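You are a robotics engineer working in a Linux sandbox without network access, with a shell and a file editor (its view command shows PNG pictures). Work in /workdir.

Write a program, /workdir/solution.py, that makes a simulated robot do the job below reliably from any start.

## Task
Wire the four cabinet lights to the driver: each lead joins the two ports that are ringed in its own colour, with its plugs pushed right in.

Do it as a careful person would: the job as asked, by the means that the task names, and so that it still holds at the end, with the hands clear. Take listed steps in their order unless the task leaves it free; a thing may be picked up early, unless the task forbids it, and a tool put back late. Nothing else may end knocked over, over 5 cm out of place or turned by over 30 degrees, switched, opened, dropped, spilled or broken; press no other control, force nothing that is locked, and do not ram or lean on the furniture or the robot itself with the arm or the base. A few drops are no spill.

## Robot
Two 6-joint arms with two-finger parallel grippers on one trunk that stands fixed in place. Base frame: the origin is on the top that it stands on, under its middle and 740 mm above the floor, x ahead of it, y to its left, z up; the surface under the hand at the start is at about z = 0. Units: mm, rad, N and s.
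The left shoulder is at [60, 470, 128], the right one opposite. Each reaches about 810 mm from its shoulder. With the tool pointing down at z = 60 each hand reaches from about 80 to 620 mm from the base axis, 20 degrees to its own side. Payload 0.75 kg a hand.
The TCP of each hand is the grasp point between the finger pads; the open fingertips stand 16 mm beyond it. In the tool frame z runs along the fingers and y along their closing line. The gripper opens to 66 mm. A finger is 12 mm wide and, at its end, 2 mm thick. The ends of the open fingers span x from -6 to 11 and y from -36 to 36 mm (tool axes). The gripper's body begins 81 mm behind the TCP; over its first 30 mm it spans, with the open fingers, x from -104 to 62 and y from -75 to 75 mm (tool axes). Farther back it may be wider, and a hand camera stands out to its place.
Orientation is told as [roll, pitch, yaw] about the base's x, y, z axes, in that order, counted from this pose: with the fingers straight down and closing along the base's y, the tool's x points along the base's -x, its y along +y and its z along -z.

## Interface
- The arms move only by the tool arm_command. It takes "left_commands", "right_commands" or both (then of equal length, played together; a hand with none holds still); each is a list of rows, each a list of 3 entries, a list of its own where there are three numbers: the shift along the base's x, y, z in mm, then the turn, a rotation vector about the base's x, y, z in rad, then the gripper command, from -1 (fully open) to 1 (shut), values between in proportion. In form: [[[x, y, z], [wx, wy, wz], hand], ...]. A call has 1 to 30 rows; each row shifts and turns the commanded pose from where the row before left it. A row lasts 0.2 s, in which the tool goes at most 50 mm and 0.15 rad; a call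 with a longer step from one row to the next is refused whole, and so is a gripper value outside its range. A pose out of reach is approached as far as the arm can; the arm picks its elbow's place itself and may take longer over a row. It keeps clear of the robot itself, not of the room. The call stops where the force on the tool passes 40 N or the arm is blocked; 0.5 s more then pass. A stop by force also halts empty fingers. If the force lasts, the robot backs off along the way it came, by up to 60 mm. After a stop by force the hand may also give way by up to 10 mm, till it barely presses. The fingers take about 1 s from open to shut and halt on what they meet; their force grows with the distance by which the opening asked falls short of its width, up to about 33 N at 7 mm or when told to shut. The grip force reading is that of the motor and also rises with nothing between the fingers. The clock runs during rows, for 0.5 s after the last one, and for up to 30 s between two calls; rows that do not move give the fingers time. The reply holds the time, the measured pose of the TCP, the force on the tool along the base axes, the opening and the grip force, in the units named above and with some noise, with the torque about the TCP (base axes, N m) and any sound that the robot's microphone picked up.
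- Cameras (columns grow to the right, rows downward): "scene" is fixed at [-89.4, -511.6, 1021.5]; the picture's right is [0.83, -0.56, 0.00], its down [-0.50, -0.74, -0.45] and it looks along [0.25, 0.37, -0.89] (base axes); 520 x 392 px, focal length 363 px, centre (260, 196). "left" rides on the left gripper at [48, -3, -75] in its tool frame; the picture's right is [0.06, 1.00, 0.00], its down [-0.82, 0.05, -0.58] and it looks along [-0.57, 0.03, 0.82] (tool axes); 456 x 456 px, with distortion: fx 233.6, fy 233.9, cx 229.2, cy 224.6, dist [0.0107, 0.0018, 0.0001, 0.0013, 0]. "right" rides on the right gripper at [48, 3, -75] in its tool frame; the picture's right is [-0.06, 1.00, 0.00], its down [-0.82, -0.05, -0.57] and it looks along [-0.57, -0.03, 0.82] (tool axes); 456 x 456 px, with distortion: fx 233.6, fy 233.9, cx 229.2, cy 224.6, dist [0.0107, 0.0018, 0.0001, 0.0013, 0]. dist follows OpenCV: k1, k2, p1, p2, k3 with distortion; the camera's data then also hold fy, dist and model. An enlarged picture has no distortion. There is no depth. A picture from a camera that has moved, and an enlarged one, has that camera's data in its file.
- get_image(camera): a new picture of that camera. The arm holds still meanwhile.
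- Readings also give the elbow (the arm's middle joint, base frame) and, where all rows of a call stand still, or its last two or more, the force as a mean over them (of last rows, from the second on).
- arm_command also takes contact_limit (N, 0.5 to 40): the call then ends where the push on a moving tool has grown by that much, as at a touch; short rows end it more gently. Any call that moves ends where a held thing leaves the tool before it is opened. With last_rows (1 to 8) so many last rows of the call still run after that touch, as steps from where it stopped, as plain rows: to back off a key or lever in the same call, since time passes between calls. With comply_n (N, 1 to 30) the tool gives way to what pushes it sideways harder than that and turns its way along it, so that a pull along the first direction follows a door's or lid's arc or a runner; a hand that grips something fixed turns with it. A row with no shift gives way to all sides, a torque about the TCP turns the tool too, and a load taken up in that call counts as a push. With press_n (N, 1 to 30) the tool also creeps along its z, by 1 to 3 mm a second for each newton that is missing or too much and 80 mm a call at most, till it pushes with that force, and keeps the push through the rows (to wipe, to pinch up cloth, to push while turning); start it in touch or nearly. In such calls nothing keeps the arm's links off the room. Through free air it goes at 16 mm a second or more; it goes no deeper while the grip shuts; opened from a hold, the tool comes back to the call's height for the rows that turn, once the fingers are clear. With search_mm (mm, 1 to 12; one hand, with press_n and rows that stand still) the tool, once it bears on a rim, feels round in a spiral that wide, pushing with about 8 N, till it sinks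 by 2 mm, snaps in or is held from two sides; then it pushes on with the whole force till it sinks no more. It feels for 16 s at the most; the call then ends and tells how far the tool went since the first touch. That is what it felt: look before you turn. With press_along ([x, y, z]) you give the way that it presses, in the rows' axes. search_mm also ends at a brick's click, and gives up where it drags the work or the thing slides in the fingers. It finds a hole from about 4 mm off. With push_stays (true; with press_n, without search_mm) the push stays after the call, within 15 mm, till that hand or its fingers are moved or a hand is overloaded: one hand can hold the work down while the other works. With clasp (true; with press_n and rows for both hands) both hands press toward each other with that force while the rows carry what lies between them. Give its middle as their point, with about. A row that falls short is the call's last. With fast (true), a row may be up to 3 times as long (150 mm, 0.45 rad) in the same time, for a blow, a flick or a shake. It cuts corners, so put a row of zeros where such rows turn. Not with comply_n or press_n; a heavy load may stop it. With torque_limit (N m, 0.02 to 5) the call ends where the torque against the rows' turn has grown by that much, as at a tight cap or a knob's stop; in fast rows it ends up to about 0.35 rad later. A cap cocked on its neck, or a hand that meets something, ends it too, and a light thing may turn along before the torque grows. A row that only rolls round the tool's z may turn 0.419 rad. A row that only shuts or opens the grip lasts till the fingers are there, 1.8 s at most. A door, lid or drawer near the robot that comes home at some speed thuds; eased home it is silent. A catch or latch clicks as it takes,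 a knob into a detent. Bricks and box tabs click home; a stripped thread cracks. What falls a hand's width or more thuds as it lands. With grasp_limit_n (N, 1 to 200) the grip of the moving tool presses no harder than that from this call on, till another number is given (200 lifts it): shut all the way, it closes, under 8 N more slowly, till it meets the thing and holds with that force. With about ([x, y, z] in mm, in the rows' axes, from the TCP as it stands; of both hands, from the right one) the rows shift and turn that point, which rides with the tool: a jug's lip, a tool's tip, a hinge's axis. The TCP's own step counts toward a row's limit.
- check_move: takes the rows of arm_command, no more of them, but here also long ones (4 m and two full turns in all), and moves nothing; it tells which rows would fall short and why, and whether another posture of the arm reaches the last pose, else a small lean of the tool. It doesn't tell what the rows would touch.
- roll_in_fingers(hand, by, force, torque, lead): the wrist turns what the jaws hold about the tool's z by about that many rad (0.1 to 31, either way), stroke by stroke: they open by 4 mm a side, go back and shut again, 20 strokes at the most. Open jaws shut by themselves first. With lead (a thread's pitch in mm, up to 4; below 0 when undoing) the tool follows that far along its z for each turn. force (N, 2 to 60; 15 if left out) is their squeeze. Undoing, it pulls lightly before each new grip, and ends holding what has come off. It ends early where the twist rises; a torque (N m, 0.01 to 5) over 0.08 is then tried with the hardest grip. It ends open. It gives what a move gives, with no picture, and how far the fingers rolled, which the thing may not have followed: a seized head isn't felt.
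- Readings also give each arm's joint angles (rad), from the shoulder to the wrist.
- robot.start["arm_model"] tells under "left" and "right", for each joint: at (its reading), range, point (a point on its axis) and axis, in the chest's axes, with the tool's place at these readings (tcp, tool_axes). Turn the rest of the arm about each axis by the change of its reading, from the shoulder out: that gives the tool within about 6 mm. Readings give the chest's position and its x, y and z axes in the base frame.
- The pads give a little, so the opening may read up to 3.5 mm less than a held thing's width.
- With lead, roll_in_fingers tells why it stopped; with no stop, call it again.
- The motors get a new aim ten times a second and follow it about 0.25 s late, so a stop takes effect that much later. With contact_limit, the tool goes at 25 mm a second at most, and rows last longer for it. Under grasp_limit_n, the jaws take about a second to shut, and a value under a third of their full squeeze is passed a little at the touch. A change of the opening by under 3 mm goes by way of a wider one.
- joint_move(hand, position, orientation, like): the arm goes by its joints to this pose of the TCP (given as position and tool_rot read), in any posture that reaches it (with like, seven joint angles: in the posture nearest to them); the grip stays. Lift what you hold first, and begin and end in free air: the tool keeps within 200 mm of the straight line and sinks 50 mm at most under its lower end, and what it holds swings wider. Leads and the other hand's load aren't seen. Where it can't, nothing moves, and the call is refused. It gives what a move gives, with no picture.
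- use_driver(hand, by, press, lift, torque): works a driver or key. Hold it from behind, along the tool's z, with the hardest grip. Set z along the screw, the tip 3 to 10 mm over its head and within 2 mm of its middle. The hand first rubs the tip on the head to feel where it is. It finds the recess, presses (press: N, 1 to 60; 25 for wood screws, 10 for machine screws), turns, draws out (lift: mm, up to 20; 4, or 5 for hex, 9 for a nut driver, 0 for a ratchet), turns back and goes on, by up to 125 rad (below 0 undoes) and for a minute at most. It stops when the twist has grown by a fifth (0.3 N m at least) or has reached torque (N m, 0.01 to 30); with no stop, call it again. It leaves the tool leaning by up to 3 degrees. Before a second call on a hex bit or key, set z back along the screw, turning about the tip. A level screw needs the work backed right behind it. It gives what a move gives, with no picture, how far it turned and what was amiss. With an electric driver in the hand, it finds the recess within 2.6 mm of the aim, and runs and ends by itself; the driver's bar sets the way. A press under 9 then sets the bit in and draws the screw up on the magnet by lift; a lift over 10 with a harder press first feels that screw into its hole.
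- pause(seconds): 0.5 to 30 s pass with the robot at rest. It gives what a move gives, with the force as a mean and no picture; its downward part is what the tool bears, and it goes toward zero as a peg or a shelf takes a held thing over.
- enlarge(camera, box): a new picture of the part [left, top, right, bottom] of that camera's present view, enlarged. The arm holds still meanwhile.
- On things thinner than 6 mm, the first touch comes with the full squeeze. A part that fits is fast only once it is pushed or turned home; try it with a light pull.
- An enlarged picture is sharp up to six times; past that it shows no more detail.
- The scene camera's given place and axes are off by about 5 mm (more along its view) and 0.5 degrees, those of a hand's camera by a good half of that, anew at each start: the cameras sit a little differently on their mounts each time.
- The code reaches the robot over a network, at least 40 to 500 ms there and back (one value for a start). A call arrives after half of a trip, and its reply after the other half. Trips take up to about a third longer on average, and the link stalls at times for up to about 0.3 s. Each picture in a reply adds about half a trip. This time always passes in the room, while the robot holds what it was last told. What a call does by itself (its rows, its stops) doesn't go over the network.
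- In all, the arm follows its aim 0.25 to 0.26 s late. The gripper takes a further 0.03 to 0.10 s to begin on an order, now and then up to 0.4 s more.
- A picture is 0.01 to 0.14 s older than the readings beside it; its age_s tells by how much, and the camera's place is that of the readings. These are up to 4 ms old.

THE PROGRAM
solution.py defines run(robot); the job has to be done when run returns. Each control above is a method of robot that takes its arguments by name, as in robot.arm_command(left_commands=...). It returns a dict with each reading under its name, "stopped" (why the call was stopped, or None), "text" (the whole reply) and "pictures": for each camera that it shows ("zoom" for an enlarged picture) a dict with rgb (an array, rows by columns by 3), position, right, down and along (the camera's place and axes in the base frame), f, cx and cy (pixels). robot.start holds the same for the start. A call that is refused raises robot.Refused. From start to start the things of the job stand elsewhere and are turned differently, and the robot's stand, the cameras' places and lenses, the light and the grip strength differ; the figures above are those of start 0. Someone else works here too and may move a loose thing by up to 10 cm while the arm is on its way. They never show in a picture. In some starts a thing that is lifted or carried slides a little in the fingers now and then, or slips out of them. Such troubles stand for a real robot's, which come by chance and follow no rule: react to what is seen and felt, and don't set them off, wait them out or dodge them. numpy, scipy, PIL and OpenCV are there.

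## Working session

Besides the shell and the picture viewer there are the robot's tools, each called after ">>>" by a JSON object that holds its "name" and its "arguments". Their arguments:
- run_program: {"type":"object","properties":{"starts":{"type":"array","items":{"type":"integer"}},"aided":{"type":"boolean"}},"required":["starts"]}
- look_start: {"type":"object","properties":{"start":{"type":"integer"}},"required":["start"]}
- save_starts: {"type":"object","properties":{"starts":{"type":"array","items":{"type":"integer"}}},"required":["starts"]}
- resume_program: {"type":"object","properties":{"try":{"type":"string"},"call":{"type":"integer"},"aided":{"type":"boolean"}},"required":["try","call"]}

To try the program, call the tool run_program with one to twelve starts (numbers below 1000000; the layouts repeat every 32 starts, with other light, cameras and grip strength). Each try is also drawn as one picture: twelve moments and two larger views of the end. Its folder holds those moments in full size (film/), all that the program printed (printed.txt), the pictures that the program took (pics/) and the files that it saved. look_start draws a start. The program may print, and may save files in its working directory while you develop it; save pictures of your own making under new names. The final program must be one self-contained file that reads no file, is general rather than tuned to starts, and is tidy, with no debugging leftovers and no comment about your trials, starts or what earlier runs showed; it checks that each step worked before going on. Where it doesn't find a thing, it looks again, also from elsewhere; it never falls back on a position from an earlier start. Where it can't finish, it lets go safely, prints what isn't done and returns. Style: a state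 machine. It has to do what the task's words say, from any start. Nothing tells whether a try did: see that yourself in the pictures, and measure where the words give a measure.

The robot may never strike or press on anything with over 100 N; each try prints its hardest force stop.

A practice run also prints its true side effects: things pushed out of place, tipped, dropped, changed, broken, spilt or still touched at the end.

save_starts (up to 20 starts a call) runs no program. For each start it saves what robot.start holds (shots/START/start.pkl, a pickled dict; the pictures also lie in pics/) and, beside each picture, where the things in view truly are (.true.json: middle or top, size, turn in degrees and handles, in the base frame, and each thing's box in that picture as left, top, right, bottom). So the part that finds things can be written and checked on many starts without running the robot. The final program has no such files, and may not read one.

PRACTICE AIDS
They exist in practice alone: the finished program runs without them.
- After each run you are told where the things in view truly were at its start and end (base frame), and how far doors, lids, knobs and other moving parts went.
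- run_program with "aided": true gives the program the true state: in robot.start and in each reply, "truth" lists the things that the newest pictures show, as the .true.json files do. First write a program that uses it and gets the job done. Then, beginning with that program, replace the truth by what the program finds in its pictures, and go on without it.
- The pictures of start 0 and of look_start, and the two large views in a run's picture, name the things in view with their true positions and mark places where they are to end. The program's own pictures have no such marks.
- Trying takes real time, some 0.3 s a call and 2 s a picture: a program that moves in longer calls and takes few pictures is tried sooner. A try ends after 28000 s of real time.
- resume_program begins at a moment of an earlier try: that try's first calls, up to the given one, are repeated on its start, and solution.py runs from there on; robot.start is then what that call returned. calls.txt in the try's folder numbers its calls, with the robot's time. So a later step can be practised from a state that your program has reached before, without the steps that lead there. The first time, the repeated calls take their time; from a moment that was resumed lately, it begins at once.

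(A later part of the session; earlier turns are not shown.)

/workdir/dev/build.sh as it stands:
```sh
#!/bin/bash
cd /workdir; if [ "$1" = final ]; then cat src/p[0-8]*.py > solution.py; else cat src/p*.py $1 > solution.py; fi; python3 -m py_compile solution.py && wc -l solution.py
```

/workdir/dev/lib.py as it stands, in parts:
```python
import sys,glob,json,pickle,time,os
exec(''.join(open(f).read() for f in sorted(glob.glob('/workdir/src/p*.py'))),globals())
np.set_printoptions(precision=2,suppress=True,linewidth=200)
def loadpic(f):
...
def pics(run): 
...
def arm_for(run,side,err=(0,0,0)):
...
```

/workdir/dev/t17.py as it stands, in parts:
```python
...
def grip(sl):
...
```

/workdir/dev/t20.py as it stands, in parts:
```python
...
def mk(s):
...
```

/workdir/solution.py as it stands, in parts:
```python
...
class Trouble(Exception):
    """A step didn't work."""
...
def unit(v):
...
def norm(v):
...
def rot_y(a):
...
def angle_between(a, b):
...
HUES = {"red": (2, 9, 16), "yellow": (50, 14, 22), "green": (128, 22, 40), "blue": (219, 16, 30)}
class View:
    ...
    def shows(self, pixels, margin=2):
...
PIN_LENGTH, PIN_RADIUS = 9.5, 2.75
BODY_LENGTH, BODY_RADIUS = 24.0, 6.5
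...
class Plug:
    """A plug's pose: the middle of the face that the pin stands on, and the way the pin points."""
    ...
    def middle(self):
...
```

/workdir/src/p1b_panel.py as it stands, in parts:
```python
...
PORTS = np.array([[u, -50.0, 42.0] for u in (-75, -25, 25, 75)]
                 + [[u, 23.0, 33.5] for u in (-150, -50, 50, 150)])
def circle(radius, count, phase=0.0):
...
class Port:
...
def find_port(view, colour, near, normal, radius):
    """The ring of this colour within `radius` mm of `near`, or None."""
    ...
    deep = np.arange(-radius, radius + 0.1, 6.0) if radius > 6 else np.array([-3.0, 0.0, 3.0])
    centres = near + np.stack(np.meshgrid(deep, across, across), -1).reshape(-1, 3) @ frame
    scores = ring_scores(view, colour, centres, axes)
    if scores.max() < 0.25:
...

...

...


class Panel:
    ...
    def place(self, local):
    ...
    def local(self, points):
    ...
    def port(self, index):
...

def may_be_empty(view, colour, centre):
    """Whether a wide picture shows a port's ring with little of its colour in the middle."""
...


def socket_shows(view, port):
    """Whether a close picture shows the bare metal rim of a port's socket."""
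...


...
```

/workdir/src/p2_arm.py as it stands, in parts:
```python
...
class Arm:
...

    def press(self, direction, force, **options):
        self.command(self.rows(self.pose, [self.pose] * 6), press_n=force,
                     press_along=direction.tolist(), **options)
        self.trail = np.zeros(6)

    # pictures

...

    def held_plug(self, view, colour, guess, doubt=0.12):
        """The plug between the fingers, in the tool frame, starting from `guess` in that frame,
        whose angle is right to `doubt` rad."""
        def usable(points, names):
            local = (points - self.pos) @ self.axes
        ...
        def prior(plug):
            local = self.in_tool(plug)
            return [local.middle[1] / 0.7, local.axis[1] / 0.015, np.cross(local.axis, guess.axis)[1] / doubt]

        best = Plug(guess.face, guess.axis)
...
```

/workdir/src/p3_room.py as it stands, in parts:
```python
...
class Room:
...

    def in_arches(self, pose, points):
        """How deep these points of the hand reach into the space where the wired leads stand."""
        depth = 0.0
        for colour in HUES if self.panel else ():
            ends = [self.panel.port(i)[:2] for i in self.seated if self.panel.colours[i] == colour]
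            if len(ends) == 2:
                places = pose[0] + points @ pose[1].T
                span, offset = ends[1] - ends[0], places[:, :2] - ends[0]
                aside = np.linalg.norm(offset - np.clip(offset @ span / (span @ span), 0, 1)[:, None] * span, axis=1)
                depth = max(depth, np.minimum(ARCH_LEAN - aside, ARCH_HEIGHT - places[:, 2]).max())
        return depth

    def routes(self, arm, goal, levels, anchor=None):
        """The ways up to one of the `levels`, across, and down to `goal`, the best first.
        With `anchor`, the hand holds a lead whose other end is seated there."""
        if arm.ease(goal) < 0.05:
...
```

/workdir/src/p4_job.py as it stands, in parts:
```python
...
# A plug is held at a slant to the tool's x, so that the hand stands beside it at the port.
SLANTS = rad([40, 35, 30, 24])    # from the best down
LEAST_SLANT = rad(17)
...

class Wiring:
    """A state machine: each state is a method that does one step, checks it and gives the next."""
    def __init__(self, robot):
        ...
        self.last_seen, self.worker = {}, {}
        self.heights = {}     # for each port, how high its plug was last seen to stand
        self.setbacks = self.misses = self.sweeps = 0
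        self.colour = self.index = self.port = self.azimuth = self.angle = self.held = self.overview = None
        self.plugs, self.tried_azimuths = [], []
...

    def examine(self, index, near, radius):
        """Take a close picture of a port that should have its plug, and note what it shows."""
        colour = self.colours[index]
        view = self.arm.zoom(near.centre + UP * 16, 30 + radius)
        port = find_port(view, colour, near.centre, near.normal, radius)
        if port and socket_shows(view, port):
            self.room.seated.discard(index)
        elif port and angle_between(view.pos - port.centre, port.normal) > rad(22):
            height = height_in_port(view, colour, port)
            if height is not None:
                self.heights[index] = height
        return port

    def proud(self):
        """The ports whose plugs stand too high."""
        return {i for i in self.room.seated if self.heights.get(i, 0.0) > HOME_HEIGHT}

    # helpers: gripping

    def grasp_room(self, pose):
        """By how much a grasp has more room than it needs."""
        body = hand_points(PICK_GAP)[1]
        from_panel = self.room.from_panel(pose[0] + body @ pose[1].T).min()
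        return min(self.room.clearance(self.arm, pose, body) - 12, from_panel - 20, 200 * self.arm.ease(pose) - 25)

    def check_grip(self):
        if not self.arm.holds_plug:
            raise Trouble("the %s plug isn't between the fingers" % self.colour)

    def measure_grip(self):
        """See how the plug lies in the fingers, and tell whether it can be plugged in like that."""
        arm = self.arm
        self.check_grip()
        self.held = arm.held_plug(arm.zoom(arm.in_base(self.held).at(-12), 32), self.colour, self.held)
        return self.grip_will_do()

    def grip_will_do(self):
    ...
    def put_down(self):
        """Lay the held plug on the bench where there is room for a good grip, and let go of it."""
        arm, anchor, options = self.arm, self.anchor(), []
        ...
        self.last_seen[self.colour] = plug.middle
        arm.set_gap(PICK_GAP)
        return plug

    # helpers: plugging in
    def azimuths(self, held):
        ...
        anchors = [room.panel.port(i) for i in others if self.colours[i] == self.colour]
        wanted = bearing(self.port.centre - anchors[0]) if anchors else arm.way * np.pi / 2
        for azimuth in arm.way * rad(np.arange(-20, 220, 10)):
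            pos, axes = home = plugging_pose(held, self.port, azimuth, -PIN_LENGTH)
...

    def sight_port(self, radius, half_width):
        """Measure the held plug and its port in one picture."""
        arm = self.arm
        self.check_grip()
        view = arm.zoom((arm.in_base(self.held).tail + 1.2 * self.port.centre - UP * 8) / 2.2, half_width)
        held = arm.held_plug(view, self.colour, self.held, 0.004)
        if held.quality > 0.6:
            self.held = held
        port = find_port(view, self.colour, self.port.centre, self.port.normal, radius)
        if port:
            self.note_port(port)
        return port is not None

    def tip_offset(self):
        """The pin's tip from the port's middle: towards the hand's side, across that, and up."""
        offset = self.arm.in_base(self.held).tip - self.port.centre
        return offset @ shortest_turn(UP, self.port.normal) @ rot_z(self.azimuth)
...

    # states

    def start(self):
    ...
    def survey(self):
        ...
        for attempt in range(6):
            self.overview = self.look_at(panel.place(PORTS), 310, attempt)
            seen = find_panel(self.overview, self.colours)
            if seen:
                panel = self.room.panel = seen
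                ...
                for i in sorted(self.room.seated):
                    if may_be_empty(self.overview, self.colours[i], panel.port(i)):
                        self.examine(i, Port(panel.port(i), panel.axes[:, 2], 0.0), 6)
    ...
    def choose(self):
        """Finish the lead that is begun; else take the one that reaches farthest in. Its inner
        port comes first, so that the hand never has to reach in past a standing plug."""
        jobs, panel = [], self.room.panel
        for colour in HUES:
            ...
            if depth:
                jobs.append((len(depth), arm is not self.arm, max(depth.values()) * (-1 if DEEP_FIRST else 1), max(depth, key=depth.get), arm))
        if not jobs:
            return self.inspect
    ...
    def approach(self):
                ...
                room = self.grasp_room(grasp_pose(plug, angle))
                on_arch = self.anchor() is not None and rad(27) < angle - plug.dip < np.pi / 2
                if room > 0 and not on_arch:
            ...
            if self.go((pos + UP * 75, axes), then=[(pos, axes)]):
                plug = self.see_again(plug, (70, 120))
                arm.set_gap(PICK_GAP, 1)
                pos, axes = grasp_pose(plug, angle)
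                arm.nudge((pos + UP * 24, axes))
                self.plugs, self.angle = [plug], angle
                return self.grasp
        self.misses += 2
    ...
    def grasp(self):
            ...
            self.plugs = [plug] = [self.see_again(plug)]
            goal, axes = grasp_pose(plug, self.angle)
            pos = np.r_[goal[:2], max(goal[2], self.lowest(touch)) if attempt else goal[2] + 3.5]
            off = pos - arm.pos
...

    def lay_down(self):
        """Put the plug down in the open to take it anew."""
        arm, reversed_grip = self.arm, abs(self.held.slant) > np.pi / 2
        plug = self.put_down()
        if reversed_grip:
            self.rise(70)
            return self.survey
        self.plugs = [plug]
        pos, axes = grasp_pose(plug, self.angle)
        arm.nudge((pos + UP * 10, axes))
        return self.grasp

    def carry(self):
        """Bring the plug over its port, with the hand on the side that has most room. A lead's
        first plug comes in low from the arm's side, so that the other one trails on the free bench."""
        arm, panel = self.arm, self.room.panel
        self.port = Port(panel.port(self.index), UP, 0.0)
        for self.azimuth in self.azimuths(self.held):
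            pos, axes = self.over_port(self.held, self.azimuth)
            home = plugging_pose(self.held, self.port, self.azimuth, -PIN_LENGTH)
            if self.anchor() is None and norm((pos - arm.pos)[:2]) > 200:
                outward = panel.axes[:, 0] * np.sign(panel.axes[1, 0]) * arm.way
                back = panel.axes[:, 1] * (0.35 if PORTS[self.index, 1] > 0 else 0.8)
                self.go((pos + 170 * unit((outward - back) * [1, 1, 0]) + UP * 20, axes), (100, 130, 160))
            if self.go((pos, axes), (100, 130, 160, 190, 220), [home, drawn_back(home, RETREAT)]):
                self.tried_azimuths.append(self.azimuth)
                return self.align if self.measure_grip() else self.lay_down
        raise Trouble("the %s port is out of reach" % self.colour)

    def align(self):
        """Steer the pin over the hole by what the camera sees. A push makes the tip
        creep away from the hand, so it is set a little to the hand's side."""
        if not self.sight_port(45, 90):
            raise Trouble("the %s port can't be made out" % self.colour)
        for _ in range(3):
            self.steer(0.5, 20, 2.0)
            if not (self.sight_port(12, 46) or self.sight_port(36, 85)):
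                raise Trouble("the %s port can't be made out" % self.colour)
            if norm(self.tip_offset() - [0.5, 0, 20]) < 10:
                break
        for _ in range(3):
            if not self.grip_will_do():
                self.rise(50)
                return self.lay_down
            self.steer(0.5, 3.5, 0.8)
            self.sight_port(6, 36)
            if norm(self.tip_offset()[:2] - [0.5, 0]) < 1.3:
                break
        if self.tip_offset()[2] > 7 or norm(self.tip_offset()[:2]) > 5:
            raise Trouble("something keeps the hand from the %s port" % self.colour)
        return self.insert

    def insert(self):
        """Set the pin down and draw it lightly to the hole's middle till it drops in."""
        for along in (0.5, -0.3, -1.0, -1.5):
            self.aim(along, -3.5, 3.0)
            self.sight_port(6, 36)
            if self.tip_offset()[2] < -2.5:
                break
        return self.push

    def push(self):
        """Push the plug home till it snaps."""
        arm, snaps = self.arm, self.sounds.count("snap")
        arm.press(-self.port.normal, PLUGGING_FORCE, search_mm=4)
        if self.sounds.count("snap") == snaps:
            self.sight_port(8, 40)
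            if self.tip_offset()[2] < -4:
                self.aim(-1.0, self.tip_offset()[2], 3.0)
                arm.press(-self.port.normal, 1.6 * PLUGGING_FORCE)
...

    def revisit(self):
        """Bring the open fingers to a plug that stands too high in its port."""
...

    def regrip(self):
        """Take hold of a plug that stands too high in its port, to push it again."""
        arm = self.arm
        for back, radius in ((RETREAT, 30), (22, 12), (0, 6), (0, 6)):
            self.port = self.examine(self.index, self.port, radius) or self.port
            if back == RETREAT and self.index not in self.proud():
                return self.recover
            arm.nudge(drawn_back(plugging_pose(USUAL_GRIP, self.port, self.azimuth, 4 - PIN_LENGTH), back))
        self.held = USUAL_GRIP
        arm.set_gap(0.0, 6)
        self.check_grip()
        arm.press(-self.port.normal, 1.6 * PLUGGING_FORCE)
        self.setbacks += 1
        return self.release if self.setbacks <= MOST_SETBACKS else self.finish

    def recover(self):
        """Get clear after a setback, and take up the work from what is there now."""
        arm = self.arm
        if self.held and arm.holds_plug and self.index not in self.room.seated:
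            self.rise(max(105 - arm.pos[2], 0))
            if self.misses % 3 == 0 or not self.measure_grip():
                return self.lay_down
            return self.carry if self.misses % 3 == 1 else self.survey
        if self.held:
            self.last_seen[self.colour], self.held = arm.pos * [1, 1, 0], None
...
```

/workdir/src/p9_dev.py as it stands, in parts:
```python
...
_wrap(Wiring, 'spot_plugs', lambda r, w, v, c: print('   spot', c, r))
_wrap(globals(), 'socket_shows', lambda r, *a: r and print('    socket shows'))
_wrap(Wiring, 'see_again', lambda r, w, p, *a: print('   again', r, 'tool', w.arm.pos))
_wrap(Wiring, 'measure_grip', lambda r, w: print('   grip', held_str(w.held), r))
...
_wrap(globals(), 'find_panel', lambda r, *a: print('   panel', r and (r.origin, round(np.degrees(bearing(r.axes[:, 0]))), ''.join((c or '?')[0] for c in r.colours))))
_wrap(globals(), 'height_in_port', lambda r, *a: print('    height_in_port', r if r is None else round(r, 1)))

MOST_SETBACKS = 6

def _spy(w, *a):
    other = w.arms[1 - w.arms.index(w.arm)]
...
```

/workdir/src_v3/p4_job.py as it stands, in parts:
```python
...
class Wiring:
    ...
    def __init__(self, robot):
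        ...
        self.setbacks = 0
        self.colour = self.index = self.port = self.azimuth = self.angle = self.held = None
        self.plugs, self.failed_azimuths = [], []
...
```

```bash
cd /workdir/dev; cat > t23.py <<'EOF'
from heldset import *
def port_set(runs):
    out=[]
    for run in runs:
        P=pics(run); R=sorted(glob.glob(f'/workdir/runs/{run}*'))[-1]; mounts={'left':[], 'right':[]}; last=None
        L=open(R+'/printed.txt').read().split('\n')
        for k,l in enumerate(L):
            m=re.match(r'    port \[([^]]*)\]',l)
            if m: last=np.array(m[1].split(),float)
            m=re.match(r'== (release|align) t\d+ pic(\d+) (\w+) (\w+) (\w+)',l)
            if m and m[1]=='release':
                h=re.search(r'height_in_port (\S+)',L[k+1]); out.append(dict(kind='release',run=run,n=int(m[2])+1,file=P[int(m[2])+1],side=m[3],col=m[4],near=last,h=h and h[1]))
            if m and m[1]=='align':
                h=re.match(r'    port \[([^]]*)\] q(\S+)',L[k+1])
                if h: out.append(dict(kind='first',run=run,n=int(m[2])+1,file=P[int(m[2])+1],side=m[3],col=m[4],near=np.array(h[1].split(),float),q=h[2]))
    return out
def foot(view,colour,port):
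    axes=shortest_turn(UP,port.normal); to=bearing((view.pos-port.centre)@axes)
    arc=np.array([heading(to+a) for a in rad(np.linspace(-30,30,7))])@axes.T
    t=view.tint(colour)
    vals=[np.median(sample(t,view.project(port.centre+r*arc))) for r in (3.5,4.5,5.5)]
    body=np.median(sample(t,view.project(port.centre+6.5*arc+port.normal*12)))
    return min(vals)/max(body,0.01)
if __name__=='__main__':
  S=port_set(['020_start%d'%k for k in range(6)]); A=[];B=[]
  for d in S:
    a=arm_for(d['run'],d['side']); v=a.take(loadpic(d['file'])); p=find_port(v,d['col'],d['near'],UP,12)
    if d['kind']=='first':
        if p is None: B.append('%s/%d none'%(d['run'][-1],d['n'])); continue
        rim=p.centre+circle(5.0,24)@shortest_turn(UP,p.normal).T
        B.append('%s/%d q%.2f w%.2f'%(d['run'][-1],d['n'],p.quality,(sample(v.whiteness(),v.project(rim))>0.4).mean()))
    else: A.append('%s/%d%s h%s %s'%(d['run'][-1],d['n'],d['col'][0],d['h'],p and '%.2f'%foot(v,d['col'],p)))
  print('; '.join(A)); print('; '.join(B))
EOF
python3 t23.py 2>&1 | grep -v "socket shows"
```

```text
0/27r hNone 1.06; 0/46r hNone 1.04; 0/68y h0.1 0.70; 0/87y h0.2 1.06; 0/108b h-0.3 1.12; 0/128b h-0.3 1.15; 0/145g h-0.4 1.15; 0/172g hNone None; 1/27r h-0.3 1.05; 1/53r hNone 0.28; 1/73y h-0.5 0.00; 1/89y hNone 1.11; 1/107b h-0.5 1.16; 1/163b hNone None; 1/183b h-0.4 1.18; 1/209g hNone None; 1/242g h-0.6 1.09; 2/27r h-0.4 1.09; 2/51r h-0.4 1.08; 2/66y h-0.3 1.14; 2/92y hNone None; 2/108b h4.1 0.02; 2/113b h5.1 0.00; 2/118b h2.8 0.00; 2/123b h2.5 0.05; 2/128b h1.1 0.01; 2/150b h-0.1 1.12; 2/169g h-0.5 1.25; 2/186g h-0.5 1.20; 3/26r h-0.5 1.07; 3/45r hNone 0.96; 3/65y h0.5 1.04; 3/88y h0.2 1.08; 3/107b h0.2 0.79; 3/126b h-0.7 1.05; 3/158g h-0.5 1.20; 3/208g h-0.3 1.10; 4/26r h0.5 0.94; 4/52r h-0.2 1.02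; 4/68y h-0.5 1.10; 4/89y h-0.1 1.02; 4/107b hNone None; 4/131b h-0.6 1.10; 4/156g h-0.0 1.19; 4/172g h-0.4 1.08; 4/184b hNone None; 4/192b hNone None; 5/25r h-0.4 1.08; 5/43r h0.3 0.97; 5/60y h-0.4 1.10; 5/76y h-0.3 1.07; 5/95b hNone None; 5/114b h-0.9 0.99; 5/134g h-0.5 0.82; 5/157g h-0.6 1.11
0/20 q0.98 w1.00; 0/39 q0.81 w1.00; 0/61 q1.00 w1.00; 0/83 q0.85 w1.00; 0/99 q0.65 w0.67; 0/122 q0.83 w1.00; 0/138 q1.00 w1.00; 0/162 q0.74 w1.00; 1/20 q1.00 w1.00; 1/45 q1.00 w1.00; 1/66 q0.74 w0.46; 1/84 q0.81 w1.00; 1/100 q1.00 w1.00; 1/153 q0.43 w1.00; 1/176 q0.83 w1.00; 1/192 q0.74 w1.00; 1/201 q0.78 w1.00; 1/235 q0.85 w1.00; 2/21 q1.00 w1.00; 2/44 q0.76 w1.00; 2/61 q0.56 w0.25; 2/85 q0.80 w1.00; 2/102 q1.00 w1.00; 2/141 q1.00 w1.00; 2/161 q1.00 w1.00; 2/180 q0.57 w1.00; 3/17 q0.93 w1.00; 3/37 q1.00 w1.00; 3/58 q1.00 w1.00; 3/80 q0.76 w0.67; 3/98 q0.96 w1.00; 3/118 q0.98 w1.00; 3/138 q0.94 w1.00; 3/149 q1.00 w1.00; 3/174 q0.33 w0.88; 3/184 q0.44 w0.00; 3/192 q0.56 w0.00; 3/201 q0.52 w0.79; 4/20 q1.00 w1.00; 4/44 q1.00 w1.00; 4/63 q1.00 w1.00; 4/84 q0.76 w0.54; 4/101 q0.59 w0.42; 4/123 q0.76 w1.00; 4/142 q1.00 w1.00; 4/149 q1.00 w1.00; 4/166 q0.72 w1.00; 5/20 q1.00 w1.00; 5/36 q0.94 w1.00; 5/53 q1.00 w1.00; 5/70 q0.65 w1.00; 5/88 q0.57 w1.00; 5/106 q0.57 w1.00; 5/125 q1.00 w1.00; 5/149 q0.59 w1.00
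```

```bash
cd /workdir; F=""; for x in 5:95 4:107 2:92 1:73 4:184 4:192 0:27 1:53; do L=($(ls runs/020_start${x%:*}/pics/*.png | tail -n +4)); F="$F ${L[$((${x#*:}-1))]}"; done; python3 dev/m.py a 4 0.75 $F
```

```text
(no output)
```

View /workdir/view/a.png

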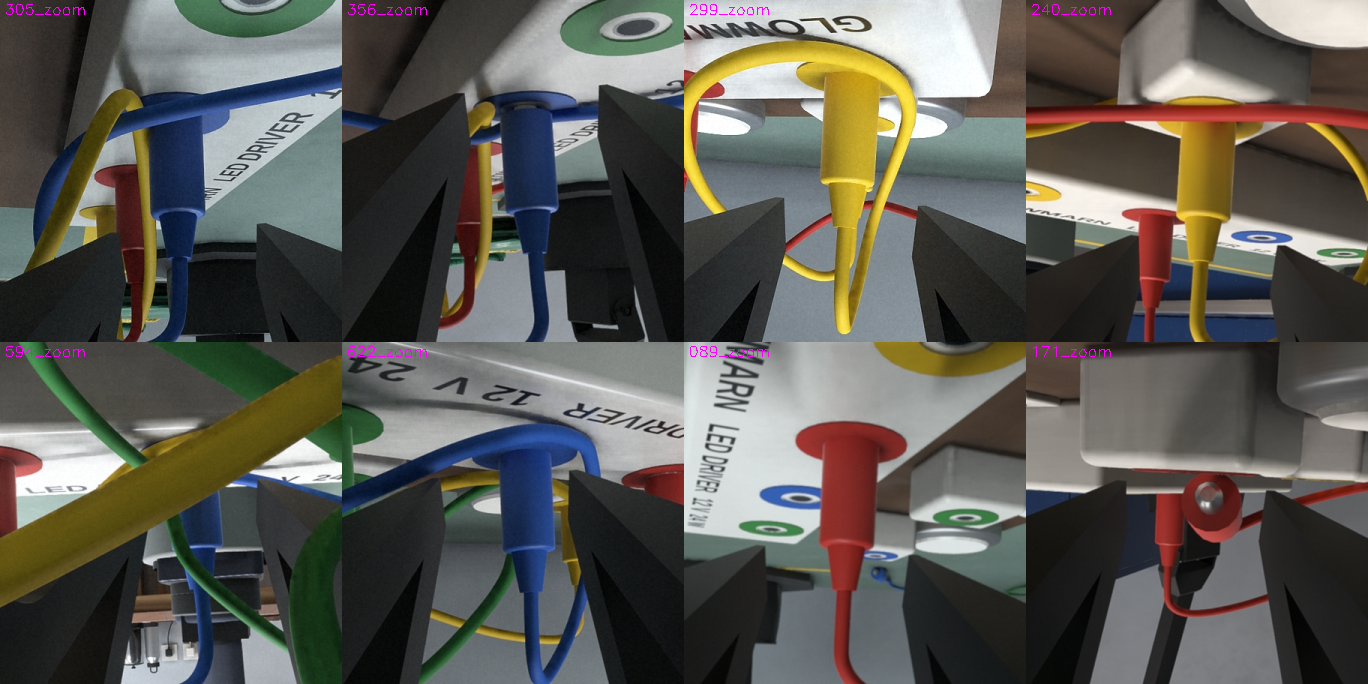

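```bash
cd /workdir; rm -rf src_v4; cp -r src src_v4; python3 - <<'EOF'
import re
def sub(f,a,b):
    s=open(f).read(); assert s.count(a)==1,(f,a,s.count(a)); open(f,'w').write(s.replace(a,b))
def between(f,a,b,new):
    s=open(f).read(); i=s.index(a); j=s.index(b,i) if b else len(s); open(f,'w').write(s[:i]+new+s[j:])
P='src/p1b_panel.py'
sub(P,'''    centres = near + np.stack(np.meshgrid(deep, across, across), -1).reshape(-1, 3) @ frame
''','''    offsets = np.stack(np.meshgrid(deep, across, across), -1).reshape(-1, 3)
    centres = near + offsets[np.linalg.norm(offsets, axis=1) < radius + 2] @ frame
''')
between(P,'def socket_shows',None,'''def socket_share(view, port):
    """How much of the bare metal rim of a port's socket a close picture shows."""
    rim = port.centre + circle(5.0, 24) @ shortest_turn(UP, port.normal).T
    return (sample(view.whiteness(), view.project(rim)) > 0.4).mean()


def stands_right_in(view, colour, port):
    """Whether the plug in a port comes right down to the ring, with no metal showing at
    its foot. None if the picture can't tell."""
    axes = shortest_turn(UP, port.normal)
    eye = (view.pos - port.centre) @ axes
    arc = np.array([heading(bearing(eye) + a) for a in rad(np.linspace(-30, 30, 7))]) @ axes.T

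    def tint(name, radius, height=0.0):
        return np.median(sample(view.tint(name), view.project(port.centre + radius * arc + height * port.normal)))

    body = min(tint(colour, BODY_RADIUS, height) for height in (9, 14, 19))
    radii = (3.5, 4.5, 5.5)
    covered = any(tint(other, radius) > 0.3 for other in HUES if other != colour for radius in radii)
    if body < 0.25 or covered or angle_between(eye, UP) < rad(35):
        return None
    return min(tint(colour, radius) for radius in radii) > 0.35 * body
''')

A='src/p2_arm.py'
sub(A,'''    def press(self, direction, force, **options):
        self.command(self.rows(self.pose, [self.pose] * 6), press_n=force,
                     press_along=direction.tolist(), **options)
        self.trail = np.zeros(6)

''','')
sub(A,'''    def held_plug(self, view, colour, guess, doubt=0.12):
        """The plug between the fingers, in the tool frame, starting from `guess` in that frame,
        whose angle is right to `doubt` rad."""
''','''    def held_plug(self, view, colour, guess, steady=False):
        """The plug between the fingers, in the tool frame, starting from `guess` in that frame.
        A steady one is only expected to have slid along its axis."""
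        angle_doubt, depth_doubt = (0.004, 0.5) if steady else (0.12, 3.0)

''')
sub(A,'''            return [local.middle[1] / 0.7, local.axis[1] / 0.015, np.cross(local.axis, guess.axis)[1] / doubt]
''','''            return [local.middle[1] / 0.7, local.axis[1] / 0.015, np.cross(local.axis, guess.axis)[1] / angle_doubt,
                    np.cross(local.middle - guess.middle, guess.axis)[1] / depth_doubt]
''')

R='src/p3_room.py'
between(R,'    def in_arches','    def routes','''    def in_arches(self, pose, points):
        """How deep these points of the hand reach into the space where the plugged-in leads arch."""
        depth, places = 0.0, pose[0] + points @ pose[1].T
        for colour in HUES if self.panel else ():
            ends = [PORTS[i] for i in self.seated if self.panel.colours[i] == colour]
            if len(ends) == 1:
                ends.append(ends[0] + [np.sign(ends[0][0]) * 110, 0, 0])
            if ends:
                start, end = self.panel.place(ends)[:, :2]
                span, offset = end - start, places[:, :2] - start
                aside = np.linalg.norm(offset - np.clip(offset @ span / (span @ span), 0, 1)[:, None] * span, axis=1)
                depth = max(depth, np.minimum(ARCH_LEAN - aside, ARCH_HEIGHT - places[:, 2]).max())
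        return depth

''')

J='src/p4_job.py'
between(J,'SLANTS = rad','class Wiring','''SLANTS = rad([40, 35, 31, 27, 24])     # from the best down
LEAST_SLANT = rad(22.5)
SPARE_SLANTS = rad([12, 0, 180])       # for tight places; the plug is then laid down and taken anew
USUAL_GRIP = Plug([11.5, 0.0, 19.5], rot_y(-SLANTS[0])[:, 0])
PICK_GAP, LOOSE_GAP = 27.0, 17.0
LEAD_REACH = 215.0                     # how far from its seated end a lead's other plug may be laid
PLUGGING_FORCE = 24.0
RETREAT = 45.0                         # how far the fingers draw back from a plug that they have let go
MOST_SETBACKS = 30


''')
sub(J,'''        self.heights = {}     # for each port, how high its plug was last seen to stand
''','''        self.right_in = {}     # for each port, whether its plug was last seen to stand right in
''')
sub(J,'self.angle = self.held = self.overview = None','self.angle = self.held = None')
between(J,'    def examine(','    # helpers: gripping','''    def examine(self, index, near, radius):
        """Take a close picture of a port that should have its plug, and note what it shows."""
        colour = self.colours[index]
        view = self.arm.zoom(near.centre + UP * 12, 28 + radius)
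        port = find_port(view, colour, near.centre, near.normal, radius)
        if port and socket_share(view, port) > 0.6:
            self.room.seated.discard(index)
        elif port:
            verdict = stands_right_in(view, colour, port)
            if verdict is not None:
                self.right_in[index] = verdict
        return port

    def proud(self):
        """The ports whose plugs stand too high."""
        return {i for i in self.room.seated if not self.right_in.get(i, True)}

''')
between(J,'    def grasp_room(','    def check_grip','''    def grasp_room(self, pose):
        """By how much a grasp has more room than it needs: from things, from the joints'
        limits and from the straight wrist, where small moves take wide swings."""
        arm, body = self.arm, hand_points(PICK_GAP)[1]
        from_panel = self.room.from_panel(pose[0] + body @ pose[1].T).min()
        return min(self.room.clearance(arm, pose, body) - 12, from_panel - 19,
                   200 * arm.ease(pose) - 25, 100 * (arm.inverse(pose)[4] - 0.4))

    def grasp_at(self, plug):
        """The tool pose that takes the plug as it lies now."""
        pose = grasp_pose(plug, self.angle)
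        if self.grasp_room(pose) < -14:
            self.last_seen[self.colour] = plug.middle
            raise Trouble("the %s plug has slid to where the hand has no room" % self.colour)
        return pose

''')
sub(J,'''        """Lay the held plug on the bench where there is room for a good grip, and let go of it."""''',
      '''        """Lay the held plug on the bench where there is room for a good grip, and loosen the fingers."""''')
sub(J,'''        arm.set_gap(PICK_GAP)
        return plug
''','''        arm.set_gap(LOOSE_GAP)
        return plug
''')
sub(J,'''        wanted = bearing(self.port.centre - anchors[0]) if anchors else arm.way * np.pi / 2
''','''        wanted = (bearing(self.port.centre - anchors[0]) if anchors
                  else arm.way * rad(90 if PORTS[self.index, 1] < 0 else 60))
''')
between(J,'    def sight_port(','    def tip_offset','''    def sight_port(self, radius, half_width):
        """Measure the port, and in a close picture the held plug too. A ring that isn't
        where it was expected only counts if its empty socket shows."""
        arm = self.arm
        self.check_grip()
        view = arm.zoom((arm.in_base(self.held).tail + 1.2 * self.port.centre - UP * 8) / 2.2, half_width)
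        if half_width < 60:
            held = arm.held_plug(view, self.colour, self.held, steady=True)
            self.held = held if held.quality > 0.6 else self.held
        port = find_port(view, self.colour, self.port.centre, self.port.normal, radius)
        if port and (norm(port.centre - self.port.centre) < 12 or socket_share(view, port) > 0.2):
            self.note_port(port)
            return True
        return False

''')
sub(J,'''    # states
''','''    def snapped(self):
        return self.sounds[-1:] == ["snap"]

    def push_home(self):
        """Push till the plug snaps. A load makes the soft wrist creep aside, which would
        jam the pin, so each short step also steers the hand back."""
        arm, (pos, axes), down = self.arm, self.arm.pose, -self.port.normal
        for _ in range(16):
            sunk = (arm.pos - pos) @ down
            if self.snapped() or arm.upward_force > PLUGGING_FORCE or sunk > PIN_LENGTH + 3:
                break
            on_axis = pos + sunk * down
            arm.nudge((on_axis + 0.5 * (on_axis - arm.pos) + 3 * down, axes), 5.0)

    # states
''')
sub(J,'''            self.overview = self.look_at(panel.place(PORTS), 310, attempt)
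            seen = find_panel(self.overview, self.colours)
''','''            view = self.look_at(panel.place(PORTS), 310, attempt)
            seen = find_panel(view, self.colours)
''')
sub(J,'may_be_empty(self.overview,','may_be_empty(view,')
sub(J,'''        """Finish the lead that is begun; else take the one that reaches farthest in. Its inner
        port comes first, so that the hand never has to reach in past a standing plug."""
''','''        """Work from the panel's middle outward, and give every lead its first plug before any its
        second: a finished lead's loop tends to fall over the middle, and would hide the ports there."""
''')
sub(J,'''                jobs.append((len(depth), arm is not self.arm, max(depth.values()) * (-1 if DEEP_FIRST else 1), max(depth, key=depth.get), arm))
''','''                jobs.append((-len(depth), arm is not self.arm, -max(depth.values()), max(depth, key=depth.get), arm))
''')
sub(J,'rad(27) < angle - plug.dip','rad(33) < angle - plug.dip')
sub(J,'''                plug = self.see_again(plug, (70, 120))
                arm.set_gap(PICK_GAP, 1)
                pos, axes = grasp_pose(plug, angle)
                arm.nudge((pos + UP * 24, axes))
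                self.plugs, self.angle = [plug], angle
''','''                self.plugs, self.angle = [self.see_again(plug, (70, 120))], angle
                pos, axes = self.grasp_at(self.plugs[0])
                arm.set_gap(PICK_GAP, 1)
                arm.nudge((pos + UP * 24, axes))
''')
sub(J,'''            goal, axes = grasp_pose(plug, self.angle)
            pos = np.r_''','''            goal, axes = self.grasp_at(plug)
            pos = np.r_''')
between(J,'    def lay_down(','    def carry(','''    def lay_down(self):
        """Put the plug down in the open to take it anew. The fingers stay low on both
        sides of it while the hand turns, for its cable would spring it away."""
        arm, reversed_grip = self.arm, abs(self.held.slant) > np.pi / 2
        plug = self.put_down()
        if reversed_grip:
            arm.set_gap(PICK_GAP, 1)
            self.rise(70)
            return self.survey
        self.plugs = [plug]
        pos, axes = grasp_pose(plug, self.angle)
        arm.nudge((pos + UP * 2, axes))
        return self.grasp

''')
between(J,'    def carry(','    def align(','''    def carry(self):
        """Bring the plug over its port, with the hand on the side that has most room. A lead's first
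        plug comes in low from the panel's end, so that the other one trails on the free bench.
        The second comes in from the hand's side, which brushes cables away behind the port."""
        arm, panel = self.arm, self.room.panel
        self.port = Port(panel.port(self.index), UP, 0.0)
        levels, body = (100, 130, 160, 190, 220), hand_points(0)[1]
        for self.azimuth in self.azimuths(self.held):
            pos, axes = self.over_port(self.held, self.azimuth)
            home = plugging_pose(self.held, self.port, self.azimuth, -PIN_LENGTH)
            if self.anchor() is None and norm((pos - arm.pos)[:2]) > 200:
                outward = panel.axes[:, 0] * np.sign(panel.axes[1, 0]) * arm.way
                back = panel.axes[:, 1] * (0.2 if PORTS[self.index, 1] > 0 else 0.8)
                self.go((pos + 170 * unit((outward - back) * [1, 1, 0]) + UP * 20, axes), levels[:3])
                levels = levels[:2] + levels[-1:]
            elif self.anchor() is not None:
                beside = (pos + 50 * heading(self.azimuth) + UP * 5, axes)
                if arm.ease(beside) > 0.15 and self.room.clearance(arm, beside, body) > 20 and self.go(beside, levels):
                    levels = levels[:1]
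            if self.go((pos, axes), levels, [home, drawn_back(home, RETREAT)]):
                self.tried_azimuths.append(self.azimuth)
                return self.align if self.measure_grip() else self.lay_down
            levels = (100, 130, 160, 190, 220)
        raise Trouble("the %s port is out of reach" % self.colour)

''')
between(J,'    def align(','    def revisit(','''    def align(self):
        """Steer the pin over the hole by what the camera sees. A push makes the tip
        creep away from the hand, so it is set a little to the hand's side."""
        self.sounds.clear()
        for aside in (18, -36, None):
            if self.sight_port(45, 90):
                break
            if aside is None:
                raise Trouble("the %s port can't be made out" % self.colour)
            self.arm.shift(aside * heading(self.azimuth + np.pi / 2) + UP * 4)
        for _ in range(3):
            self.steer(0.5, 20, 2.0)
            if not (self.sight_port(12, 46) or self.sight_port(30, 85)):
                raise Trouble("the %s port can't be made out" % self.colour)
            if norm(self.tip_offset() - [0.5, 0, 20]) < 10:
                break
        for _ in range(3):
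            if not self.grip_will_do():
                self.rise(50)
                return self.lay_down
            self.steer(0.5, 3.5, 0.8)
            self.sight_port(6, 36)
            if norm(self.tip_offset()[:2] - [0.5, 0]) < 1.3:
                break
        if self.tip_offset()[2] > 7 or norm(self.tip_offset()[:2]) > 5:
            raise Trouble("something keeps the hand from the %s port" % self.colour)
        return self.insert

    def insert(self):
        """Set the pin down and draw it lightly to and fro till it drops into the hole."""
        for along in (0.5, -0.3, -1.0, -1.0, -1.5, -2.5, -3.5, 0.0, 2.0, 3.5):
            self.aim(along, -4.0 if self.arm.upward_force < 13 else self.tip_offset()[2], 3.0)
            self.sight_port(6, 36)
            if self.snapped() or self.tip_offset()[2] < -2.7:
                return self.push
        raise Trouble("the %s plug didn't find its hole" % self.colour)

    def push(self):
        self.push_home()
        if not self.snapped():
            raise Trouble("the %s plug didn't snap in" % self.colour)
        return self.release

    def release(self):
        """Let go, draw the fingers back from the plug and its cable, and see that it stands right in."""
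        arm = self.arm
        self.held = None
        self.room.seated.add(self.index)
        self.right_in.pop(self.index, None)
        arm.set_gap(PICK_GAP - 3)
        arm.shift(UP * 6)
        arm.nudge(drawn_back(arm.pose, RETREAT))
        self.port = self.examine(self.index, self.port, 10) or self.port
        if self.index in self.proud():
            return self.regrip
        arm.shift(UP * 70 - 20 * arm.axes[:, 2] * (self.room.room_aside(arm, arm.pose, hand_points(0)[1]) > 40), 25.0)
        return self.survey

    def inspect(self):
        """Look at every plug from the side once more: the hand may have brushed it since it snapped in."""
        panel = self.room.panel
        self.right_in = {i: False for i in self.proud()}
        for side, attempt in itertools.product((-1, 1), range(4)):
            unseen = [i for i in sorted(self.room.seated - set(self.right_in)) if PORTS[i, 0] * side > 0]
            if unseen:
                self.look_at(panel.place(PORTS[unseen]), 270, attempt, rad(48))
                offset, radius = np.zeros(3), 30
                for i in unseen:
                    port = self.examine(i, Port(panel.port(i) + offset, UP, 0.0), radius)
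                    if port and port.quality > 0.45:
                        offset, radius = port.centre - panel.port(i), 14
        if len(self.room.seated) < len(PORTS):
            return self.survey
        return self.revisit if self.proud() else self.finish

''')
between(J,'    def regrip(','    def recover(','''    def regrip(self):
        """Take hold of a plug that stands too high in its port, and push it again."""
        arm = self.arm
        self.setbacks += 1
        for back, radius in ((RETREAT, 30), (22, 12), (0, 6), (0, 6)):
            port = self.examine(self.index, self.port, radius)
            if back == RETREAT and not port:
                raise Trouble("the %s port can't be made out" % self.colour)
            if back == RETREAT and (self.index not in self.proud() or self.setbacks > MOST_SETBACKS):
                return self.recover if self.setbacks <= MOST_SETBACKS else self.finish
            self.port = port or self.port
            arm.nudge(drawn_back(plugging_pose(USUAL_GRIP, self.port, self.azimuth, 4 - PIN_LENGTH), back))
        self.held = USUAL_GRIP
        arm.set_gap(0.0, 6)
        self.check_grip()
        self.sounds.clear()
        self.push_home()
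        return self.release

''')
sub(J,'''            return self.carry if self.misses % 3 == 1 else self.survey
''','''            return self.carry if self.misses % 3 == 1 and self.port and self.port.quality else self.survey
''')

D='src/p9_dev.py'
sub(D,"_wrap(globals(), 'socket_shows', lambda r, *a: r and print('    socket shows'))\n","")
sub(D,"_wrap(globals(), 'height_in_port', lambda r, *a: print('    height_in_port', r if r is None else round(r, 1)))",
      "_wrap(Wiring, 'examine', lambda r, w, i, *a: print('    examine', i, 'pic%d' % CLOCK[1], r and 'q%.2f' % r.quality, w.right_in.get(i), '' if i in w.room.seated else 'EMPTY'))")
sub(D,"MOST_SETBACKS = 6\n",'''MOST_SETBACKS = 12
def _limit(w):
    if CLOCK[0] > 1250: w.setbacks = 99
_wrap(Wiring, 'recover', before=_limit)
def _pushed(r, arm, pose, step=12.0):
    if step == 5.0: print('      push', arm.pos, 'F', arm.upward_force, 'q5 %.2f' % arm.joints[4])
_wrap(Arm, 'nudge', _pushed)
''')
s=open(D).read(); s=s[:s.index('def _spy')]; open(D,'w').write(s)
EOF
dev/build.sh; python3 -m pyflakes solution.py 2>/dev/null | head; cat dev/t20.py | head -50
```

```text
1645 solution.py
exec(open('dev/t17.py').read().split("for side,idx")[0])
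class FR(Fake):
    class Refused(Exception): pass
def mk(s):
    w=Wiring(FR(d)); t=panel_of(s); cols=['yellow','red','blue','green','red','yellow','green','blue']
    w.colours=cols; w.room.panel=Panel(np.r_[t['centre'][:2],0],rot_z(rad(t['yaw'])),cols)
    for a in w.arms:
        a.can_follow=lambda *x:True
        def fol(path,a=a): a.pos,a.axes=path[-1]
        a.follow=fol; a.look=lambda:None
    return w
if __name__=='__main__':
  order=[1,4,5,0,2,7,6,3] if sys.argv[1]=='B' else [5,0,1,4,6,3,2,7]
  for s in range(int(sys.argv[2]),32,int(sys.argv[3])):
    w=mk(s); out=''; t0=time.time()
    for n,i in enumerate(order):
        w.arm=w.arms[n//4]; w.index=i; w.colour=w.colours[i]; w.port=Port(w.room.panel.port(i),UP,1)
        h=grip(39 if n%2==0 else 26); az=w.azimuths(h); w.room.seated.add(i)
        if not az: out+=' %d:NONE'%i; continue
        home=plugging_pose(h,w.port,az[0],-9.5); p,ax=drawn_back(home,45); w.arm.pos,w.arm.axes=p+UP*76,ax; w.arm.grip=-1
        try: w.look_at(w.room.panel.place(PORTS),310); ok=''
        except Trouble: ok='!LOOK'
        w.arm.pos,w.arm.axes=p+UP*76,ax
        try: w.park()
        except Trouble: ok+='!PARK'
        out+=' %d:%4d(%2d)%s'%(i,np.degrees(az[0]),len(az),ok)
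    print('%2d'%s,out,'%.0fs'%(time.time()-t0),flush=True)
```

```bash
cd /workdir; cat > dev/ed.py <<'EOF'
def sub(f,a,b):
    s=open(f).read(); assert s.count(a)==1,(f,a,s.count(a)); open(f,'w').write(s.replace(a,b))
def between(f,a,b,new):
    s=open(f).read(); i=s.index(a); j=s.index(b,i) if b else len(s); open(f,'w').write(s[:i]+new+s[j:])
H,V,P,A,R,J,D=['/workdir/src/'+n+'.py' for n in 'p0_head p1_vision p1b_panel p2_arm p3_room p4_job p9_dev'.split()]
EOF
PYTHONPATH=dev python3 - <<'EOF'
from ed import *
between(J,'    def carry(','    def align(','''    def carry(self):
        """Bring the plug over its port, with the hand on the side that has most room. A lead's first
        plug comes in low from the panel's end, so that the other one trails on the free bench.
        The second comes in from the hand's side, which brushes cables away behind the port."""
        arm, panel = self.arm, self.room.panel
        self.port = Port(panel.port(self.index), UP, 0.0)
        levels = (100, 130, 160, 190, 220)
        outward = panel.axes[:, 0] * np.sign(PORTS[self.index, 0])
        back = -panel.axes[:, 1] * (0.2 if PORTS[self.index, 1] > 0 else 0.8)
        trailing = self.anchor() is None and norm(self.port.centre - arm.pos) > 200
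        for self.azimuth in self.azimuths(self.held):
            pos, axes = over = self.over_port(self.held, self.azimuth)
            home = plugging_pose(self.held, self.port, self.azimuth, -PIN_LENGTH)
            then = [home, drawn_back(home, RETREAT)]
            way_in = 170 * unit((outward + back) * [1, 1, 0]) + UP * 20 if trailing else 50 * heading(self.azimuth)
            beside = (pos + way_in, axes)
            arrived = (self.room.clearance(arm, beside, hand_points(0)[1]) > 20
                       and self.go(beside, levels[:3] if trailing else levels, [over] + then)
                       and self.go(over, levels[:2]))
            if arrived or self.go(over, levels, then):
                self.tried_azimuths.append(self.azimuth)
                return self.align if self.measure_grip() else self.lay_down
        raise Trouble("the %s port is out of reach" % self.colour)

''')
EOF
cat > dev/t24.py <<'EOF'
import sys; sys.argv=[sys.argv[0]]+sys.argv[1:]
src=open('dev/t20.py').read().split("if __name__")[0]; exec(src)
order=[1,5,2,6,3,7,0,4]
for s in range(int(sys.argv[1]),32,int(sys.argv[2])):
    w=mk(s); out=''; t0=time.time()
    for n,i in enumerate(order):
        w.arm=w.arms[int(PORTS[i,0]>0)^int(w.room.panel.axes[1,0]>0)]; w.index=i; w.colour=w.colours[i]; w.port=Port(w.room.panel.port(i),UP,1)
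        h=grip(39 if n<4 else 26); az=w.azimuths(h); w.room.seated.add(i)
        if not az: out+=' %d:NONE'%i; continue
        out+=' %d%s:%4d(%2d)'%(i,w.arm.side[0],np.degrees(az[0]),len(az))
    w.arm.grip=-1; w.arm.pos,w.arm.axes=np.array([330,200,240.]),FINGERS_DOWN
    for side in (-1,1):
        for at in range(3):
            un=[i for i in range(8) if PORTS[i,0]*side>0]; pts=w.room.panel.place(PORTS[un])
            try:
                w.look_at(pts,270,at,rad(48)); cam=w.arm.pos+w.arm.axes@w.arm.mount[0]-pts.mean(0); out+=' [%d %d z%d %d]'%(np.degrees(bearing(cam)),np.degrees(angle_between(cam,UP)),w.arm.pos[2],w.arm.would_see(w.arm.pose,pts).sum())
            except Trouble: out+=' !LOOK'
    print('%2d'%s,out,'%.0fs'%(time.time()-t0),flush=True)
EOF
dev/build.sh; python3 dev/t24.py 0 4 2>&1 | tail -12
```

```text
1644 solution.py
 0  1l:  90(18) 5l:  40(17) 2r: -80(11) 6r: -59(14) 3r:-130( 8) 7r: -80(17) 0l: 140(14) 4l:  40(14) [160 40 z181 4] [-36 21 z225 4] [101 42 z174 4] [104 36 z213 4] [44 36 z213 4] [35 36 z213 4] 1s
 4  1l:  90(15) 5l:  50(14) 2r: -80(14) 6r: -59(17) 3r:-160(11) 7r: -70(19) 0l: 150(12) 4l:  50(15) [160 40 z181 4] [23 21 z225 4] [121 42 z174 4] [104 36 z213 4] [64 36 z213 4] [64 36 z213 4] 1s
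 8  1l:  90(16) 5l:  59(16) 2r: -80(12) 6r: -59(15) 3r:-150(11) 7r: -59(16) 0l: 160(13) 4l:  59(15) [160 40 z181 4] [-36 21 z225 4] [121 42 z174 4] [124 36 z213 4] [44 36 z213 4] [35 36 z213 4] 1s
12  1l:  80(14) 5l:  59(16) 2r: -90(15) 6r: -59(16) 3r:-160(13) 7r: -59(16) 0l: 160(12) 4l:  59(16) [160 40 z181 4] [0 40 z181 4] [0 40 z181 4] [64 36 z213 4] [64 36 z213 4] [64 36 z213 4] 1s
16  1l:  90(12) 5l:  59(10) 2r: -90(19) 6r: -59(14) 3r:-170(15) 7r: -70(15) 0l: 160(13) 4l:  59(13) [160 40 z181 4] [-178 53 z183 4] [121 42 z174 4] [104 36 z213 4] [104 36 z213 4] [104 36 z213 4] 0s
20  1l:  90(18) 5l:  59(17) 2r: -80(12) 6r: -59(15) 3r:-140(10) 7r: -59(17) 0l: 160(14) 4l:  59(15) [141 42 z174 4] [0 40 z181 4] [-1 42 z174 4] [44 36 z213 4] [44 36 z213 4] [35 36 z213 4] 1s
24  1l:  90(18) 5l:  59(17) 2r: -80(10) 6r: -59(13) 3r:-140(10) 7r: -59(16) 0l: 170(13) 4l:  59(17) [141 42 z174 4] [24 36 z213 4] [-1 42 z174 4] [44 36 z213 4] [44 36 z213 4] [35 36 z213 4] 1s
28  1l:  90(18) 5l:  50(15) 2r: -80(13) 6r: -59(15) 3r:-160(10) 7r: -70(18) 0l: 150(14) 4l:  50(14) [160 40 z181 4] [-100 16 z233 4] [121 42 z174 4] [104 36 z213 4] [44 36 z213 4] [64 36 z213 4] 1s
```

```bash
cd /workdir; ls; wc -l src/*; cat dev/build.sh; cat dev/sum.sh; cat dev/brief.sh; cat dev/log.sh
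```

```text
__pycache__
dev
pics
runs
shots
solution.py
src
src_old
src_v2
src_v3
src_v4
start0
view
   73 src/p0_head.py
  315 src/p1_vision.py
  211 src/p1b_panel.py
  238 src/p2_arm.py
  130 src/p3_room.py
  624 src/p4_job.py
   53 src/p9_dev.py
 1644 total
#!/bin/bash
cd /workdir; if [ "$1" = final ]; then cat src/p[0-8]*.py > solution.py; else cat src/p*.py $1 > solution.py; fi; python3 -m py_compile solution.py && wc -l solution.py
#!/bin/bash
# sum.sh runprefix : one block a start with the notable events
cd /workdir; for R in runs/$1*; do
echo "## $R: $(grep -c SEATED $R/printed.txt) seated, $(grep -c '== lay_down' $R/printed.txt) lay, $(grep -c "heard: pop" $R/printed.txt) pop, $(grep -c "heard: thud" $R/printed.txt) thud; $(grep -E 'All four|Not plugged' $R/printed.txt)"
awk '/^== /{last=$0} /^Setback|^Not at rest|Traceback|Error/{print "   " NR ": " last " | " $0}' $R/printed.txt | cut -c1-150 | head -${N:-7}; done
#!/bin/bash
# brief.sh run from to : compact log
cd /workdir; R=$(ls -d runs/$1* | tail -1)
sed -n "${2:-1},${3:-9999}p" $R/printed.txt | grep -v "^   mount" | sed -E "s/'stopped in row [0-9]+ \((left|right) hand\): it sank.*//; s/the (left|right) tool went since the first touch/went/; s/Plug\(//g; s/ held \[[^]]*\]//; s/ +/ /g; s/\[ /[/g; s/\.[0-9]([] ])/\1/g; s/\.([] ])/\1/g" | cut -c1-${W:-130}
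#!/bin/bash
# log.sh run [from] [to]
cd /workdir; R=$(ls -d runs/$1* | tail -1)
grep -v -E "^      [lr] t.*\['stops so far[^,]*, the hardest at [0-9]+ N'\] *$" $R/printed.txt | grep -v "^   mount" | sed -n "${2:-1},${3:-9999}p" | cut -c1-${W:-190}
```

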